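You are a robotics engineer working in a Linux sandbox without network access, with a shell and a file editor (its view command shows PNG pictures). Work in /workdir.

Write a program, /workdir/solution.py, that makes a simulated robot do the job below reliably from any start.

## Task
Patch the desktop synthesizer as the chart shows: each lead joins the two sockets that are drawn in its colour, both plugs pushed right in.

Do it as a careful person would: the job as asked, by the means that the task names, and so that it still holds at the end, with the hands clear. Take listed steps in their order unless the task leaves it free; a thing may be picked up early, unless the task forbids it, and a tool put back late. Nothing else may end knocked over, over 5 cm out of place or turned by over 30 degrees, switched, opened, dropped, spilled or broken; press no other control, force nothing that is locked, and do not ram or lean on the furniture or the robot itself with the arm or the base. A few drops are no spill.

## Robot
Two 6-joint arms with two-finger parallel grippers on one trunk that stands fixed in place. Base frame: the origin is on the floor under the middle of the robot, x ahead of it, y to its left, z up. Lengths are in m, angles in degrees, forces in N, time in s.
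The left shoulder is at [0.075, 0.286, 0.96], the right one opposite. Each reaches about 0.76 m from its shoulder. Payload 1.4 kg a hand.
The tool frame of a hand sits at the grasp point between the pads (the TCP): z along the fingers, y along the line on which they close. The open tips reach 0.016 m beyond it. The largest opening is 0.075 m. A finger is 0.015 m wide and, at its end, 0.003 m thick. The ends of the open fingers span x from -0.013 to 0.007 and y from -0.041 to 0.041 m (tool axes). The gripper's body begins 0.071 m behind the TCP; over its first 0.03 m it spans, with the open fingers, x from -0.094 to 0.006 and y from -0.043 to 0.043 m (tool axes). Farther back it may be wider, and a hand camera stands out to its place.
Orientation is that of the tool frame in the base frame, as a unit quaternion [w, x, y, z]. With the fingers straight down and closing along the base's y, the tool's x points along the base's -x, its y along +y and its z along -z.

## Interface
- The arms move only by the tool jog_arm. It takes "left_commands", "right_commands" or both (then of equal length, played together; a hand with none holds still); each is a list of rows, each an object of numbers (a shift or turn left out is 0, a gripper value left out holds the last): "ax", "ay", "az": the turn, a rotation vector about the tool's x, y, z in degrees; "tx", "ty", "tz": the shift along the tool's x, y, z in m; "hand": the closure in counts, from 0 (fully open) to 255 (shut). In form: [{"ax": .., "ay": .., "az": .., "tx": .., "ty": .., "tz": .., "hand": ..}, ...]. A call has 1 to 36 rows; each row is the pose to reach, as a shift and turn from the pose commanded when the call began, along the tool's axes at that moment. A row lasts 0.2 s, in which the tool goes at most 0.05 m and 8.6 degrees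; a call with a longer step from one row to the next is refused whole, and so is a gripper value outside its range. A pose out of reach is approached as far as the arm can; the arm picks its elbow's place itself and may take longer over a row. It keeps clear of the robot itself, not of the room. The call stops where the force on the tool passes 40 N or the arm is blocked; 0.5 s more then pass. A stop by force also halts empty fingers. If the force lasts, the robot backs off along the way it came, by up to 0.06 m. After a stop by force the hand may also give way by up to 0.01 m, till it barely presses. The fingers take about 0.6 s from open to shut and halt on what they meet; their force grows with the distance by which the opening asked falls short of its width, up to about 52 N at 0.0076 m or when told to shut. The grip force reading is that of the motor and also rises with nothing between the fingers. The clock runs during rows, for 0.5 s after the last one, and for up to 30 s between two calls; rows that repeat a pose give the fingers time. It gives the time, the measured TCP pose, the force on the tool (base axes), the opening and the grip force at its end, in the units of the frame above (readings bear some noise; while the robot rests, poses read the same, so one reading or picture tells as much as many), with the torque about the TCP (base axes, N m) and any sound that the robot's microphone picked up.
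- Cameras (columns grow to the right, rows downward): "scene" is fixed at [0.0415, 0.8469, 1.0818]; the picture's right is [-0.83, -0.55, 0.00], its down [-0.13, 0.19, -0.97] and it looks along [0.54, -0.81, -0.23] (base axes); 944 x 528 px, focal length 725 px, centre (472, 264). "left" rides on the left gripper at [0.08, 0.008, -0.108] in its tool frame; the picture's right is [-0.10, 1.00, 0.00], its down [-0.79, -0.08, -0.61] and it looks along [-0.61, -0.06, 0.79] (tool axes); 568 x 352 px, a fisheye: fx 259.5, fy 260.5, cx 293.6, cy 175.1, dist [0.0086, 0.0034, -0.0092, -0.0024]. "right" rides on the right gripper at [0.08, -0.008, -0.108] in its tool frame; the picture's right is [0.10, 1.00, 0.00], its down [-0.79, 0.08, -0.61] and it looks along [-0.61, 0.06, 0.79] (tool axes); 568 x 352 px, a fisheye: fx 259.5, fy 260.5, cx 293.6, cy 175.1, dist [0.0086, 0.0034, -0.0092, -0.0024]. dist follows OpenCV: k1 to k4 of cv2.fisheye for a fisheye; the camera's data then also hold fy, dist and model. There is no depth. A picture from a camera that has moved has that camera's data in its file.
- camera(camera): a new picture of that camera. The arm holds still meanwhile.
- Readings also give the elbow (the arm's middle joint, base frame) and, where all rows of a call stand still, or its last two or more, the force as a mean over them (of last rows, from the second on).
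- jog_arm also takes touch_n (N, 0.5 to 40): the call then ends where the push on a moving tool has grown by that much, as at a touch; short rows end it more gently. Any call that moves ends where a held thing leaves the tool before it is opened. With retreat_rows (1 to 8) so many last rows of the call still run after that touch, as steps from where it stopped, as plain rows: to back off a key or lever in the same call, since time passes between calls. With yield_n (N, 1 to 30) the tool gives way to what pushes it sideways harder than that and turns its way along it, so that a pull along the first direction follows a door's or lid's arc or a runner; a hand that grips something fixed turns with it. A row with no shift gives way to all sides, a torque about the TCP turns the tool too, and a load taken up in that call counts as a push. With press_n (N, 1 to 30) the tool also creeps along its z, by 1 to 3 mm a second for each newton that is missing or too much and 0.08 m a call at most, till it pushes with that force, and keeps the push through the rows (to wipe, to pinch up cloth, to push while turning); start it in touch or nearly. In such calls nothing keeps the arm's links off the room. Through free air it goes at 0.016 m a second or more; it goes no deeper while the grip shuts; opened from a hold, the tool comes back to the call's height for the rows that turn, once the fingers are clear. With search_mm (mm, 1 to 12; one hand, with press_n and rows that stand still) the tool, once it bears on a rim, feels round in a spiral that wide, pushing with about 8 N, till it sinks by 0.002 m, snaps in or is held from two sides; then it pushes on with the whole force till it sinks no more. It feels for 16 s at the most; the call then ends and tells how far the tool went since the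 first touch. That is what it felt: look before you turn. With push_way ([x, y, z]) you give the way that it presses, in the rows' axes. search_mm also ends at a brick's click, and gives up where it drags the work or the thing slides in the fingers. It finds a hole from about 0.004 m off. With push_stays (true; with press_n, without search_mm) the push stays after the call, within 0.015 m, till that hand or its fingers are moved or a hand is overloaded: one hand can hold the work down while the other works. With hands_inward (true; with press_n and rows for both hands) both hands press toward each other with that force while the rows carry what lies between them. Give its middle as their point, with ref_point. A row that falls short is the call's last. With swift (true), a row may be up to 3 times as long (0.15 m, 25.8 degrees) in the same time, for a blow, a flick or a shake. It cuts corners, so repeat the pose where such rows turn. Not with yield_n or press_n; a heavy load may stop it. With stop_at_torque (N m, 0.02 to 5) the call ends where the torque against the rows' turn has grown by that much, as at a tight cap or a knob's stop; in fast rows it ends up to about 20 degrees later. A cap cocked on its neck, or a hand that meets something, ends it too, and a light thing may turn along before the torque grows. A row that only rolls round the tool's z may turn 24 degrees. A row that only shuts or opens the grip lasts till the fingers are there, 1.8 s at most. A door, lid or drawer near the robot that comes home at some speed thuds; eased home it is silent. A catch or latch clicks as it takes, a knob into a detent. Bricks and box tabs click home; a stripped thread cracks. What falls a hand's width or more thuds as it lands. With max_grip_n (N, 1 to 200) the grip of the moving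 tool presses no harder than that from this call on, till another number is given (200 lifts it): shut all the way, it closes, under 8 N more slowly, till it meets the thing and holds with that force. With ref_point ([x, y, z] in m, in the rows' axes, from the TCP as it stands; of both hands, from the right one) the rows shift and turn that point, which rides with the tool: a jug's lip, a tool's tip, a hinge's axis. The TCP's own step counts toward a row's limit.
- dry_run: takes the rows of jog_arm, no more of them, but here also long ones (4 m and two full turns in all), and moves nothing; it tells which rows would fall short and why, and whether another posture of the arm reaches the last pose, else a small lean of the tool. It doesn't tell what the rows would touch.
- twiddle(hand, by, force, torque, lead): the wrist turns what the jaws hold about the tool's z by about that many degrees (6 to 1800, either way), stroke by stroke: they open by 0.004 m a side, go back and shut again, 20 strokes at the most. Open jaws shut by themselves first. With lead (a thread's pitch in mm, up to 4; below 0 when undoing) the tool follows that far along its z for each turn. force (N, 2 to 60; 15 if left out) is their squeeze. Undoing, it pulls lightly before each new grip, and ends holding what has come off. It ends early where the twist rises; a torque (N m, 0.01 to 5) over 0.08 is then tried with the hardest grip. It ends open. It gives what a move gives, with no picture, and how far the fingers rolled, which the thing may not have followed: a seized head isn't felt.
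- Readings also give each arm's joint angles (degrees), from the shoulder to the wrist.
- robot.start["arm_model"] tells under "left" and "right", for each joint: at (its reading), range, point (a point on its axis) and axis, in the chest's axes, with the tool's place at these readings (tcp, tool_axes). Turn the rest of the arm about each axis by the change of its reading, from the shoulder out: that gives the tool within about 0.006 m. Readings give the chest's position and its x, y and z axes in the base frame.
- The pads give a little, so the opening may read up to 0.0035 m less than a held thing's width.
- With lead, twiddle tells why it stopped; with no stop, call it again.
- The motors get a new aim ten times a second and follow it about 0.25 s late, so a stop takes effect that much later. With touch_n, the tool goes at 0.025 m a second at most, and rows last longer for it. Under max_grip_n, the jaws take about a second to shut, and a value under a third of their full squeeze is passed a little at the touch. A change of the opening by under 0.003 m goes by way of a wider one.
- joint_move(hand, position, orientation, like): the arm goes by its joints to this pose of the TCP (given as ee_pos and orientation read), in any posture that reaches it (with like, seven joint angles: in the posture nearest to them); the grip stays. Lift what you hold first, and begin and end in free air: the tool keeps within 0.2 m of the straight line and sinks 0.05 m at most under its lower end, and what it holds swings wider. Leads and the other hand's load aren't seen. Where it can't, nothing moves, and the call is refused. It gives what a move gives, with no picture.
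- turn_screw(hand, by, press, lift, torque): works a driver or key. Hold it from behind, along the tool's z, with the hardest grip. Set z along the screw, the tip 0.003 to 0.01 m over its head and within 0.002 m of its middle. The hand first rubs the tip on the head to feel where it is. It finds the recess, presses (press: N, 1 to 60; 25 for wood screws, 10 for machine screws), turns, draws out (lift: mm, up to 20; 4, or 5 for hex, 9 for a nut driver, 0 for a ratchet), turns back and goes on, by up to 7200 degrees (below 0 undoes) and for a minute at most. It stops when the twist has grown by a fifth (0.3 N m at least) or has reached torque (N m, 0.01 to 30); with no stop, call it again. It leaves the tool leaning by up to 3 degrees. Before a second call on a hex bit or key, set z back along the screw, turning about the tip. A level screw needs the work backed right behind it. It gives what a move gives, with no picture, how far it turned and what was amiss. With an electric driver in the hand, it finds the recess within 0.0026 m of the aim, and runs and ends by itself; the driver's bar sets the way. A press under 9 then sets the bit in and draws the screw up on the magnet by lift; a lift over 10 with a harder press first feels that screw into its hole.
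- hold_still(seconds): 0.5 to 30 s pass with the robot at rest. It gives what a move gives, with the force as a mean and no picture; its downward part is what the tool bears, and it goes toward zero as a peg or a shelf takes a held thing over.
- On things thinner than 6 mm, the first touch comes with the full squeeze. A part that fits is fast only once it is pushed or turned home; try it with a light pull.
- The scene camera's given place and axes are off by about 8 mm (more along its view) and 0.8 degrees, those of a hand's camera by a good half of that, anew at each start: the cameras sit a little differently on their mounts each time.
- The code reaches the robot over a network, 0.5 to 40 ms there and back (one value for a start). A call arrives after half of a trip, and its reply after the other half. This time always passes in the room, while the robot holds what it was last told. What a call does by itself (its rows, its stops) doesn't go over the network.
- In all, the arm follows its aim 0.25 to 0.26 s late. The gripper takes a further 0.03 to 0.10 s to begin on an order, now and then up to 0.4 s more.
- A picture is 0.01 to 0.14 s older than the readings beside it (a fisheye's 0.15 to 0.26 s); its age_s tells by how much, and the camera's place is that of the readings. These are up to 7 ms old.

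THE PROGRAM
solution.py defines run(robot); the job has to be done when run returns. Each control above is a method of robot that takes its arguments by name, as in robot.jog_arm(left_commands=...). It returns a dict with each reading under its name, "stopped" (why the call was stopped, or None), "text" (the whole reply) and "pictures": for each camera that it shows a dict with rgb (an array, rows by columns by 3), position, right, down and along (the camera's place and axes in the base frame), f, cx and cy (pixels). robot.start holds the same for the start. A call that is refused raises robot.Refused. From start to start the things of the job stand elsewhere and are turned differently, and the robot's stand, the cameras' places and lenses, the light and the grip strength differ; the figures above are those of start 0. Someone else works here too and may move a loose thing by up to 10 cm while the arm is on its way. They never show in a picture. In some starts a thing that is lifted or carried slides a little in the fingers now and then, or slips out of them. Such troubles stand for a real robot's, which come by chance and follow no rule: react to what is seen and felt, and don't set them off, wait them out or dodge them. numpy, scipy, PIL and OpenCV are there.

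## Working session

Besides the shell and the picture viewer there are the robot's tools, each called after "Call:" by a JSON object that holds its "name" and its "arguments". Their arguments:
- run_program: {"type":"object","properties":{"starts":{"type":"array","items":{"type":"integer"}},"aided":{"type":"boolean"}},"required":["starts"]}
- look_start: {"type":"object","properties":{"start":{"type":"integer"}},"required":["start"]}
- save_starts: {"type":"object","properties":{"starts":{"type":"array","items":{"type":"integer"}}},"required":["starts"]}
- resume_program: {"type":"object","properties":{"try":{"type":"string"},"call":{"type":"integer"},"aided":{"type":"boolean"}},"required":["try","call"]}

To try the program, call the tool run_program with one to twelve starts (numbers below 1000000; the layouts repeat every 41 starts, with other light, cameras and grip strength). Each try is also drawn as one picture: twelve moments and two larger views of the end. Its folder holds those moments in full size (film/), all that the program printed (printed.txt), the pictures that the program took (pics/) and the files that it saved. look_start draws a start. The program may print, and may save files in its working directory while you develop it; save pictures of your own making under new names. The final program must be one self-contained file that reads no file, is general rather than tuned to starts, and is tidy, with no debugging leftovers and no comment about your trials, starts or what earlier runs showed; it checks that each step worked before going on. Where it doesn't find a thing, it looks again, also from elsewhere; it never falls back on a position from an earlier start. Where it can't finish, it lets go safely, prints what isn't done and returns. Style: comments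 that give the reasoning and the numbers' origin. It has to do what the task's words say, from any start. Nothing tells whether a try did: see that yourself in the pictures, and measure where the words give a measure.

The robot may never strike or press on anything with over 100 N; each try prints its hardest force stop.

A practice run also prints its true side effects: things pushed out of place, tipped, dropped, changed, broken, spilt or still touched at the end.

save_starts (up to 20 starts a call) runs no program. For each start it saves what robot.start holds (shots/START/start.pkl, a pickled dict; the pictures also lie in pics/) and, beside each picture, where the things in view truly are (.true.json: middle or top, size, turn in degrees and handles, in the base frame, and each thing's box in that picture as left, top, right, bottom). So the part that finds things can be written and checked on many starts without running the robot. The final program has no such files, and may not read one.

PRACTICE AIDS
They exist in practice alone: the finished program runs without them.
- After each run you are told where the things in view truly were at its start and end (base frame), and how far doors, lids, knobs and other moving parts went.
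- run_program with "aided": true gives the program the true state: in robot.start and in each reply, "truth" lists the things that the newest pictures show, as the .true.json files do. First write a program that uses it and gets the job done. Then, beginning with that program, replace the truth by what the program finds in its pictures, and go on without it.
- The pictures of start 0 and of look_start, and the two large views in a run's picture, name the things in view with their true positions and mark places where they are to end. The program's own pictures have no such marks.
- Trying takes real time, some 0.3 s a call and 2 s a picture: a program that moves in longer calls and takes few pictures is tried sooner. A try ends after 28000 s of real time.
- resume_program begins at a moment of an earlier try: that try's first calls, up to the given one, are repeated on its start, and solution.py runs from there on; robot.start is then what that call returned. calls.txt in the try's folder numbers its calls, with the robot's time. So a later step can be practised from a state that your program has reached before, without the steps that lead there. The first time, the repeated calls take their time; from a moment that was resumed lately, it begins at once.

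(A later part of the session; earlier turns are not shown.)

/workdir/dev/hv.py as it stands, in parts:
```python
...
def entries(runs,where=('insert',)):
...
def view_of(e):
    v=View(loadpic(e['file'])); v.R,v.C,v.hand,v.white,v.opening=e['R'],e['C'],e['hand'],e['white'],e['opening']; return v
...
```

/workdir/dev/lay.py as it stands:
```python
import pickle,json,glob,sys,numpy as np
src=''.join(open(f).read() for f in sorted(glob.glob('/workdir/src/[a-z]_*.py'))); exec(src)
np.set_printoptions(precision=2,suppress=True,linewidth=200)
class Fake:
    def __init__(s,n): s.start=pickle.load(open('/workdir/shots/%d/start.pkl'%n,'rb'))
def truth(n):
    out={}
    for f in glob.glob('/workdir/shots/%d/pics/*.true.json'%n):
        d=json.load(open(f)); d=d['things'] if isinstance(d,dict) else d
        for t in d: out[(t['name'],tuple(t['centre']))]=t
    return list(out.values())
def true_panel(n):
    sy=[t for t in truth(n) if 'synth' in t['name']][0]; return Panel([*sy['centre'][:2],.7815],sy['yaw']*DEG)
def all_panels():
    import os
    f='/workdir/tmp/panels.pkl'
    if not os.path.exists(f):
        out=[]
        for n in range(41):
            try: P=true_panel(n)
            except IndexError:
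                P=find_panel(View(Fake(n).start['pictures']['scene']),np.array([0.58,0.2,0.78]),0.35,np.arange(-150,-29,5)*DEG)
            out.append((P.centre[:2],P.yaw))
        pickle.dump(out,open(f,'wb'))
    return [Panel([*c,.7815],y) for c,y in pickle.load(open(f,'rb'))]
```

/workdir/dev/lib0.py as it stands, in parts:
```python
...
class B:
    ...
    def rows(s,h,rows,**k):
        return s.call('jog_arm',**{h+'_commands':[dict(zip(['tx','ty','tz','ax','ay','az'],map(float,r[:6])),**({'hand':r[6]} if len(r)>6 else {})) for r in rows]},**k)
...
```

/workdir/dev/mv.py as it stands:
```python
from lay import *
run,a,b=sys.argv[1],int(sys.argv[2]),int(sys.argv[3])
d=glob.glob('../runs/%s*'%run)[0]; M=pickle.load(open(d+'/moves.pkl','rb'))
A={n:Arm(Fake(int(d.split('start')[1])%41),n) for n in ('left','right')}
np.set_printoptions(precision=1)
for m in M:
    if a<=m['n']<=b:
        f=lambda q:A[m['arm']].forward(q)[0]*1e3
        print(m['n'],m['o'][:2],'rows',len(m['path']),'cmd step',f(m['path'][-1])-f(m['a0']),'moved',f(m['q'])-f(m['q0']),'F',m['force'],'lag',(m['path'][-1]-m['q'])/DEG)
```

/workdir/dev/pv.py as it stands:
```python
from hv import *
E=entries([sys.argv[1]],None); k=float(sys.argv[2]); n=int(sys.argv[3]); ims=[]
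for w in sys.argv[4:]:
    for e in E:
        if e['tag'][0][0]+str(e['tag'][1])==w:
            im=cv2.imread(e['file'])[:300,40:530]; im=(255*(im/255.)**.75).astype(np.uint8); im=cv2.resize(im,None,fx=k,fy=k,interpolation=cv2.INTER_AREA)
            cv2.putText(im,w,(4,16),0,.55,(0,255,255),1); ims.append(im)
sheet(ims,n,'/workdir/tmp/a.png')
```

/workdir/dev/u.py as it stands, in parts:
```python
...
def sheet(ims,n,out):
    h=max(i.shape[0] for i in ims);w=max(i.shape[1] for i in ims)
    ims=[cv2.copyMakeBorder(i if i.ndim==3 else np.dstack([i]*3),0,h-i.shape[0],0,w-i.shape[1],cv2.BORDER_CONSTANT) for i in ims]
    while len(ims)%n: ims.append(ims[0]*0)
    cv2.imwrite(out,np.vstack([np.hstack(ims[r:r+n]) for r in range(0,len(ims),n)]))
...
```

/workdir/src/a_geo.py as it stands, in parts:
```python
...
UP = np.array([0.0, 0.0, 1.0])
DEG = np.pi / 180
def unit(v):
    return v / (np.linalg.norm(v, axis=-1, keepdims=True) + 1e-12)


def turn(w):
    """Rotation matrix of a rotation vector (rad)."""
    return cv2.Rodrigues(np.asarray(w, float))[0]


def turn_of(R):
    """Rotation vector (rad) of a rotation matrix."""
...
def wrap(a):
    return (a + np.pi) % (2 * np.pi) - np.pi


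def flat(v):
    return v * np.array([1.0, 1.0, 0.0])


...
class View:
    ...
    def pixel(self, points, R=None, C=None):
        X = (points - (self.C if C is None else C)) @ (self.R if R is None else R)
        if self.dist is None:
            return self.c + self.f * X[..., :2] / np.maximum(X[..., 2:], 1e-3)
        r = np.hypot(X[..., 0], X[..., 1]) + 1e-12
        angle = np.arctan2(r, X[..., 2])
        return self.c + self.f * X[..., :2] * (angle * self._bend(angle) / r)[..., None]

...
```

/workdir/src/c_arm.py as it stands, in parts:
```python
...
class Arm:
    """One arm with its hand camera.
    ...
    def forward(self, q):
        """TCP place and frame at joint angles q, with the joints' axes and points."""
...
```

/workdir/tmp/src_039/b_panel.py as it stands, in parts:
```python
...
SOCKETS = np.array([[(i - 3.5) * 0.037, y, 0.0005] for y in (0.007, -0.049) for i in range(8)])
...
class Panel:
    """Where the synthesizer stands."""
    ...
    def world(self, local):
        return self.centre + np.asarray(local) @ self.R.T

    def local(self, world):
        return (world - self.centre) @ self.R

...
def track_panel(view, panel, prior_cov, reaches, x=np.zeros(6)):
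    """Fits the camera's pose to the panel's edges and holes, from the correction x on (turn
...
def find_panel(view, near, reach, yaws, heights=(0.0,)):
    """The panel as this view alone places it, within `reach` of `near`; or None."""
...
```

View /workdir/tmp/a.png

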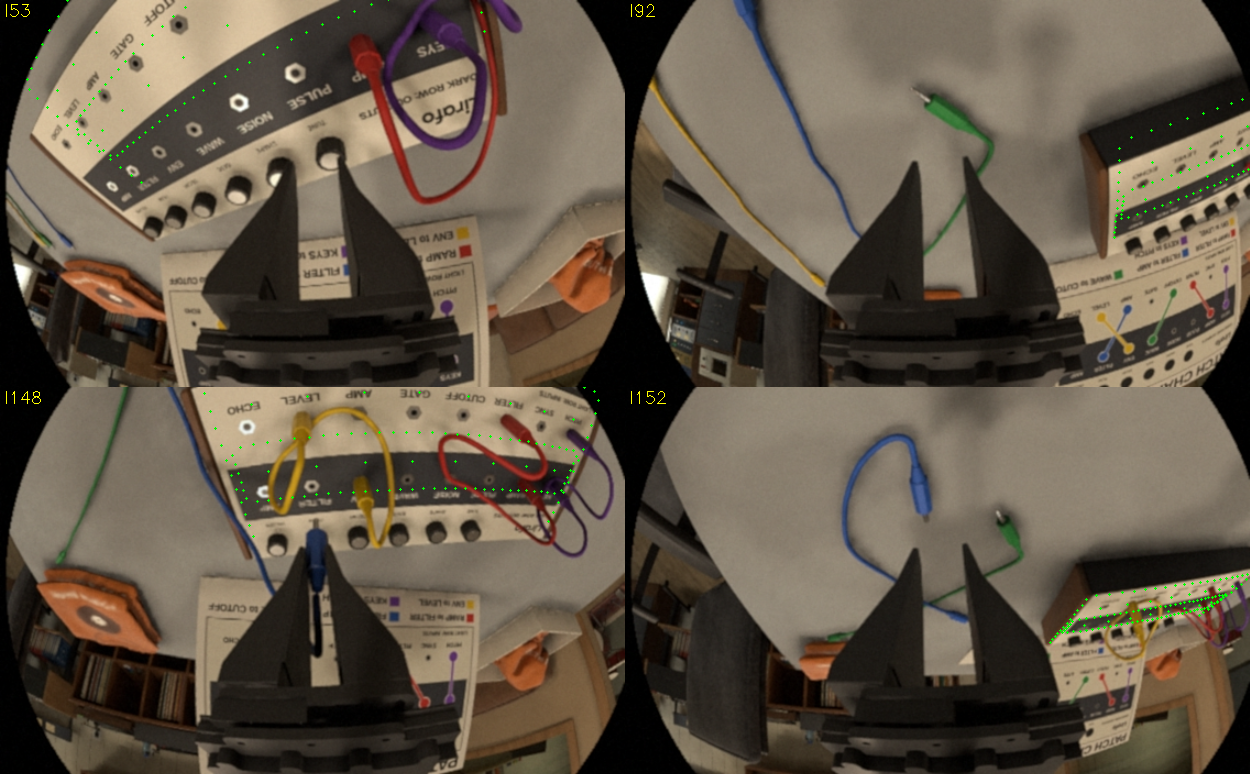

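```bash
cd /workdir/dev; cat > t_elbow.py <<'EOF'
from hv import *
run=sys.argv[1]; d=glob.glob('../runs/%s*'%run)[0]; M=pickle.load(open(d+'/moves.pkl','rb'))
E=entries([run],None); A=Arm(Fake(int(d.split('start')[1])%41),'left'); P0=Panel(*E[0]['panel']); rows=[]
for i,e in enumerate(E):
    if e['tag'][0]!='left' or e['n']>int(sys.argv[2]): continue
    m=[m for m in M if m['arm']=='left' and m['n']<=e['n']][-1]
    if 'pressing' in m['o']: continue
    v=view_of(e); q=m['q']
    seen=find_panel(v,P0.centre,0.06,P0.yaw+np.arange(-6,7,3)*DEG) if q[2]<50*DEG or i%6==0 else None
    if seen is None: continue
    x0=np.r_[UP*wrap(P0.yaw-seen.yaw),P0.world(seen.local(v.C))-v.C]
    x,info,share=track_panel(v,P0,np.diag([3*DEG]*3+[.03]*3)**2,(18,9,4,2.5),x0)
    if share is None or share<.7: continue
    p,R=A.forward(q)[:2]; Rc,Cc=R@A.mount[0],p+R@A.mount[1]
    out=unit(flat(p-A.points[0])); side=np.cross(UP,out)
    dC=v.C+x[3:]-Cc; w=turn_of(turn(x[:3])@v.R@Rc.T)
    rows.append((q[2]/DEG,q[1]/DEG,q[3]/DEG,dC@out*1e3,dC@side*1e3,dC[2]*1e3,w@side/DEG,(m['q'][2]-m['q0'][2])/DEG,e['tag'][1],m['force']@out))
for r in sorted(rows): print('el %3.0f sh %3.0f wr %3.0f | out %4.0f side %3.0f z %4.0f pitch %5.1f | d_el %4.0f l%d F %.0f'%r)
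EOF
python3 t_elbow.py 049_start25 700
```

```text
el  29 sh  66 wr  64 | out  -12 side -16 z  -21 pitch  10.7 | d_el  -42 l53 F -10
el  30 sh  62 wr  70 | out    4 side -10 z  -10 pitch   4.3 | d_el   -1 l148 F -10
el  34 sh  68 wr  60 | out    3 side   2 z  -11 pitch   6.3 | d_el  -66 l92 F -9
el  76 sh  33 wr  52 | out    9 side -19 z   -4 pitch   4.4 | d_el   -9 l20 F 1
el  83 sh  43 wr  24 | out   13 side -12 z   -6 pitch   3.4 | d_el   -5 l137 F 1
el  85 sh  32 wr  37 | out    9 side -17 z   -5 pitch   4.0 | d_el    0 l44 F -1
el  86 sh  31 wr  70 | out   19 side  -8 z    3 pitch   4.2 | d_el    0 l125 F -2
el  87 sh  39 wr  27 | out   14 side  -7 z   -6 pitch   3.2 | d_el   -2 l119 F 0
el  89 sh  38 wr  26 | out   14 side  -7 z   -6 pitch   3.2 | d_el    1 l113 F 1
el 102 sh  27 wr  21 | out   10 side -19 z   -6 pitch   4.0 | d_el    6 l62 F -0
el 117 sh  22 wr   6 | out   11 side -15 z   -6 pitch   3.8 | d_el   -3 l86 F 0
```

```bash
cd /workdir; sed -n '/#111 plug_in/,/#129/p' runs/049_start12/printed.txt | cut -c1-330; sed -n '/#527 plug_in/,/#560/p' runs/049_start12/printed.txt | cut -c1-230 | head -12; cd dev; python3 mv.py 049_start12 113 128; python3 pv.py 049_start12 0.8 3 l20 l143 l144 l146 l159 l207
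```

```text
#111 plug_in purple
#111  overview left [0.292 0.199 0.764]
#114      l17 5/5 51/51 h10  @ove
#115  pick left purple [0.294 0.201]/-77 1
#119      l18 14/14 4/4 h4 pur [ 1.7 -5.1 72.7] tilt 90 lean -8 z 746 @pic
#122      l19 - pur [ 6.1  1.2 39.8] tilt 90 lean -8 z 746 @pic
#125      l20 - pur [10.9  1.7 22.8] tilt 90 lean -8 z 746 @pic
   |#127 stopped in row 3 (left hand): the force on the tool passed its limit at 40 N (the readings are from after the stop); the commanded pose is now the measured one
#127 !! pick: the left arm was stopped: stopped in row 3 (left hand): the force on the tool passed its limit at 40 N (the readings are from after the stop); the commanded pose is now the measured one
#127 !! plug_in: the left arm was stopped: stopped in row 3 (left hand): the force on the tool passed its limit at 40 N (the readings are from after the stop); the commanded pose is now the measured one
#127 put_down left purple
#129 plug_in purple
#527 plug_in yellow
   |#528 dry left hand would fall short: row 20 (row 20: the arm would meet the robot's body; short by 0.008 m and 0.0 degrees; no clear posture reaches the last p
   |#529 dry left hand would fall short: row 21, 22 (row 21: the arm would meet the robot's body; short by 0.008 m and 0.0 degrees; no clear posture reaches the la
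   |#530 dry left hand would fall short: row 20, 21 (row 20: the arm would meet the robot's body; short by 0.026 m and 0.0 degrees; no clear posture reaches the la
   |#531 dry left hand would fall short: row 19, 20, 21 (row 19: the arm would meet the robot's body; short by 0.017 m and 0.0 degrees; no clear posture reaches th
#533  pick right yellow [ 0.261 -0.14 ]/-178 1
#536      r8 - yel [ 7.7  9.4 73.6] tilt 90 lean 0 z 745 @pic
#539      r9 - yel [ 7.9  5.5 36.9] tilt 90 lean 0 z 745 @pic
#542      r10 - yel [ 8.1  3.4 21. ] tilt 90 lean 0 z 745 @pic
#546  lay_loose right yellow 1 -0.00
#546   lay right yellow 0.34 0.05
   |#552 right hand out of reach, approached as far as the arm can: row 2 (row 2: the arm would meet the robot's body; short by 0.014 m and 0.0 degrees)
113 [] rows 22 cmd step [  1.  -21.4  82.9] moved [  2.7 -22.   87.4] F [-2.8  1.6 -0.3] lag [ 0.3  0.8 -0.6  0.5  0.3 -0.3]
118 [] rows 21 cmd step [ -9.5  25.2 -79.8] moved [ -8.5  24.1 -77.6] F [-0.4  0.6 -0.4] lag [-0.2  0.8  0.1 -0.4  0.  -0.3]
121 [] rows 3 cmd step [  2.7   0.5 -34.7] moved [  6.    0.9 -33.2] F [-1.3 -1.2  2.6] lag [ 0.3  0.5  1.1 -1.   0.2  0.5]
124 [] rows 2 cmd step [ -0.8   1.2 -16.8] moved [ -0.2   2.7 -17.6] F [-0.4 -2.2  2.5] lag [ 0.3  0.8  0.4 -0.1 -0.1 -0.1]
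128 [] rows 5 cmd step [ 3.4 -0.5 44. ] moved [-0.8 -0.7 40. ] F [ 0.1  1.1 -1.8] lag [-0.2 -0.7 -0.4  0.1 -0.  -0.1]
```

View /workdir/tmp/a.png

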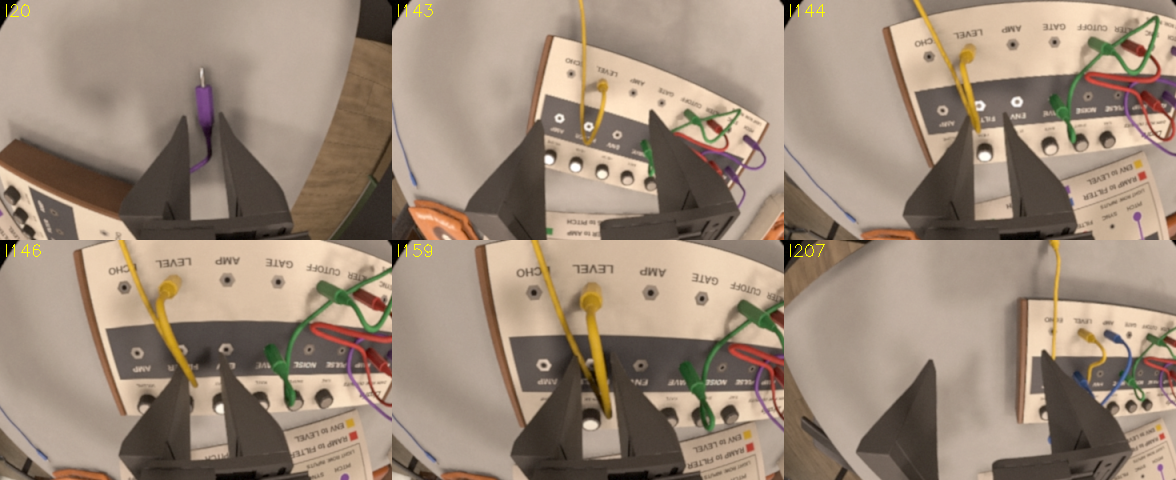

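```bash
cd /workdir; sed -n '/#725  insert/,/inspect/p' runs/049_start11/printed.txt | cut -c1-130; ls runs/049_start11/pics | grep scene.png | tail -1; cd dev; python3 - <<'EOF'
from hv import *
E=entries(['049_start11'],None); ims=[]
for e in E:
    if e['tag'][0]=='left' and e['tag'][1] in (164,165,166,169,170,171):
        im=cv2.imread(e['file'])[60:240,200:390]; im=(255*(im/255.)**.6).astype(np.uint8); im=cv2.resize(im,None,fx=2.1,fy=2.1,interpolation=cv2.INTER_CUBIC)
        cv2.putText(im,str(e['tag'][1]),(4,16),0,.55,(0,255,255),1); ims.append(im)
sheet(ims,3,'/workdir/tmp/a.png')
EOF
```

```text
#725  insert blue 13  0.00
#727      l159 34/36 70/80 h7 blu [-3.4 -0.8 17.3] tilt 2 lean 21 z 864 @ins
#729      l160 32/36 61/72 h7 blu [-3.7 -0.4 17.2] tilt 2 lean 21 z 841 @ins
      held [-2.9 -0.  18.3] [21.   0.8] score 0.43
#732      l161 29/34 61/68 h7 blu [-4.1 -0.1 17.2] tilt 2 lean 21 z 820 @ins
#734      l162 30/33 55/65 h5 blu [-3.2 -0.3 17.1] tilt 3 lean 22 z 808 @ins
      touch [-2.7 17.7 -1.2] tip [ 7.2  0.4 40.9]
#736      l163 29/34 52/62 h6 blu [-3.3 -1.  17.8] tilt 3 lean 22 z 812 @ins
      hover [3.9 2.  4.6] goal [0. 0. 0.]
#738      l164 30/34 53/61 h5 blu [-2.9 -0.7 17.5] tilt 3 lean 22 z 812 @ins
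      hover [-0.1  1.1  4.5] goal [0. 0. 0.]
#740      l165 29/33 48/55 h5 blu [-3.6 -1.1 17.3] tilt 3 lean 22 z 801 @ins
      landed [-0.7 -0.5 -7. ]
      pushed 12 0 False [-1.4  0.3 17.5]
#744      l166 28/32 44/52 h5 blu [-5.3 -0.2 14.7] tilt 1 lean 22 z 797 @ins
      depth [ -0.6   0.2 -14. ] fingers 9.2
      pushed 12 0 False [-0.4 -0.7 18.9]
#748      l167 28/32 43/51 h5 blu [-5.7 -1.2 15.2] tilt 2 lean 22 z 796 @ins
      depth [ -0.6   0.3 -14.7] fingers 8.5
      pushed 25 0 False [ 0.   0.2 18.5]
#752      l168 28/32 44/52 h5 blu [-5.9 -0.3 15.3] tilt 2 lean 22 z 796 @ins
      depth [ -0.7   0.2 -14.7] fingers 8.5
      pushed 25 -6 False [-1.8 -0.5 17.7]
#756      l169 24/27 43/50 h5 blu [-5.8 -0.7 15. ] tilt 8 lean 16 z 796 @ins
      depth [ -0.6  -0.6 -14.5] fingers 9.6
   |#758 heard: snap
      pushed 25 6 True [ 2.2  0.1 16. ]
#760      l170 29/33 45/53 h5 blu [-5.3 -1.  15.1] tilt 6 lean 29 z 794 @ins
      depth [ -0.4   1.2 -16.6] fingers 5.3
#763      l171 34/36 67/80 h6  @ins
#764 inspect
815_scene.png
```

View /workdir/tmp/a.png

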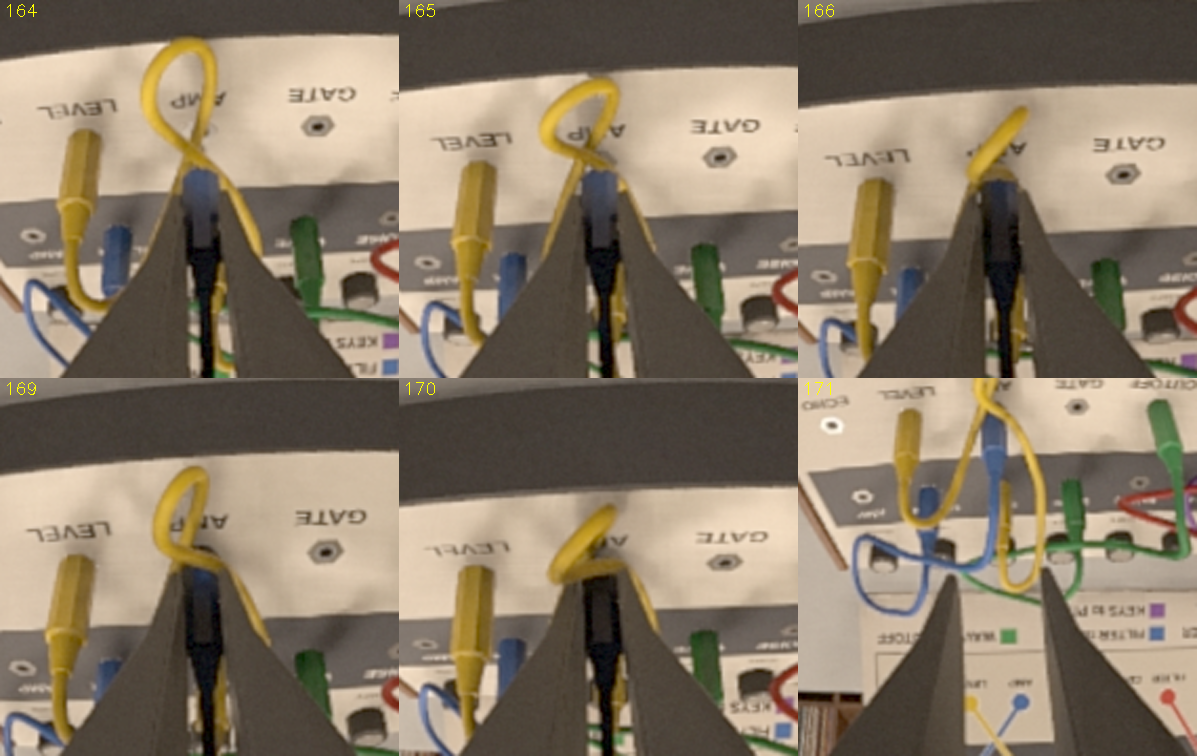

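```bash
cd /workdir/dev; python3 - <<'EOF'
from hv import *
E=entries(['049_start11'],None); ims=[]
for e in E:
    if e['tag'][0]=='left' and e['tag'][1] in (171,173,174):
        v=view_of(e); P=Panel(*e['panel']); u=v.pixel(P.world(SOCKETS[13]+UP*.012)).astype(int); x0=max(0,u[0]-45); y0=max(0,u[1]-45)
        im=cv2.imread(e['file'])[y0:y0+90,x0:x0+90]; im=(255*(im/255.)**.7).astype(np.uint8); im=cv2.resize(im,None,fx=4,fy=4,interpolation=cv2.INTER_CUBIC)
        cv2.putText(im,str(e['tag'][1]),(4,16),0,.55,(0,255,255),1); ims.append(im)
        T=e['truth']; T=T['things'] if isinstance(T,dict) else T
        print([(t['centre'],t['tilt'],t['size']) for t in T if 'blue patch plug' in t['name']])
sheet(ims,3,'/workdir/tmp/a.png')
EOF
```

```text
[([0.575, 0.119, 0.794], 1, [0.011, 0.011, 0.052]), ([0.514, 0.147, 0.795], 1, [0.011, 0.011, 0.052])]
[([0.575, 0.119, 0.794], 1, [0.011, 0.011, 0.052]), ([0.514, 0.147, 0.795], 1, [0.011, 0.011, 0.052])]
[([0.575, 0.119, 0.794], 1, [0.011, 0.011, 0.052]), ([0.514, 0.147, 0.795], 1, [0.011, 0.011, 0.052])]
```

View /workdir/tmp/a.png

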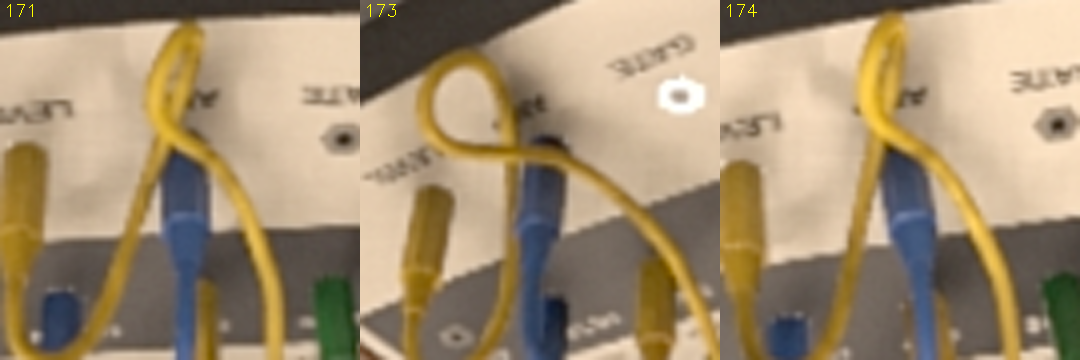

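```bash
cd /workdir/dev; cat > maps.py <<'EOF'
from lay import *
import zlib
from u import sheet
ims=[]
for w in sys.argv[1:]:
    run,n=w.split(':'); d=glob.glob('../runs/%s*'%run)[0]; CK=pickle.load(open(d+'/ck.pkl','rb')); k=min(CK,key=lambda k:abs(k-int(n)))
    j=pickle.loads(zlib.decompress(CK[k]))[0][2]; lab=j['map'][2]['label']
    col=np.array([[0,0,255],[0,220,255],[0,170,0],[255,80,0],[200,0,160],[200,200,200],[40,40,40]],np.uint8)
    im=col[lab].transpose(1,0,2)[::-1,::-1]; im=cv2.resize(np.ascontiguousarray(im),None,fx=1.7,fy=1.7,interpolation=cv2.INTER_NEAREST)
    px=lambda x,y:(int((0.75-y)/.005*1.7),int((1.05-x)/.005*1.7))
    for x in (.2,.4,.6,.8):
        for y in (-.4,-.2,0,.2,.4,.6): cv2.drawMarker(im,px(x,y),(255,255,0),0,6)
    for y in (-.286,.286): cv2.circle(im,px(.075,y),int(.5/.005*1.7),(0,128,255),1)
    cv2.putText(im,w,(4,395),0,.5,(0,255,255),1); ims.append(im)
sheet(ims,3,'/workdir/tmp/a.png')
EOF
python3 maps.py 049_start25:22 049_start25:885 049_start12:20 049_start11:22 049_start1:20 048_start2:22
```

```text
(no output)
```

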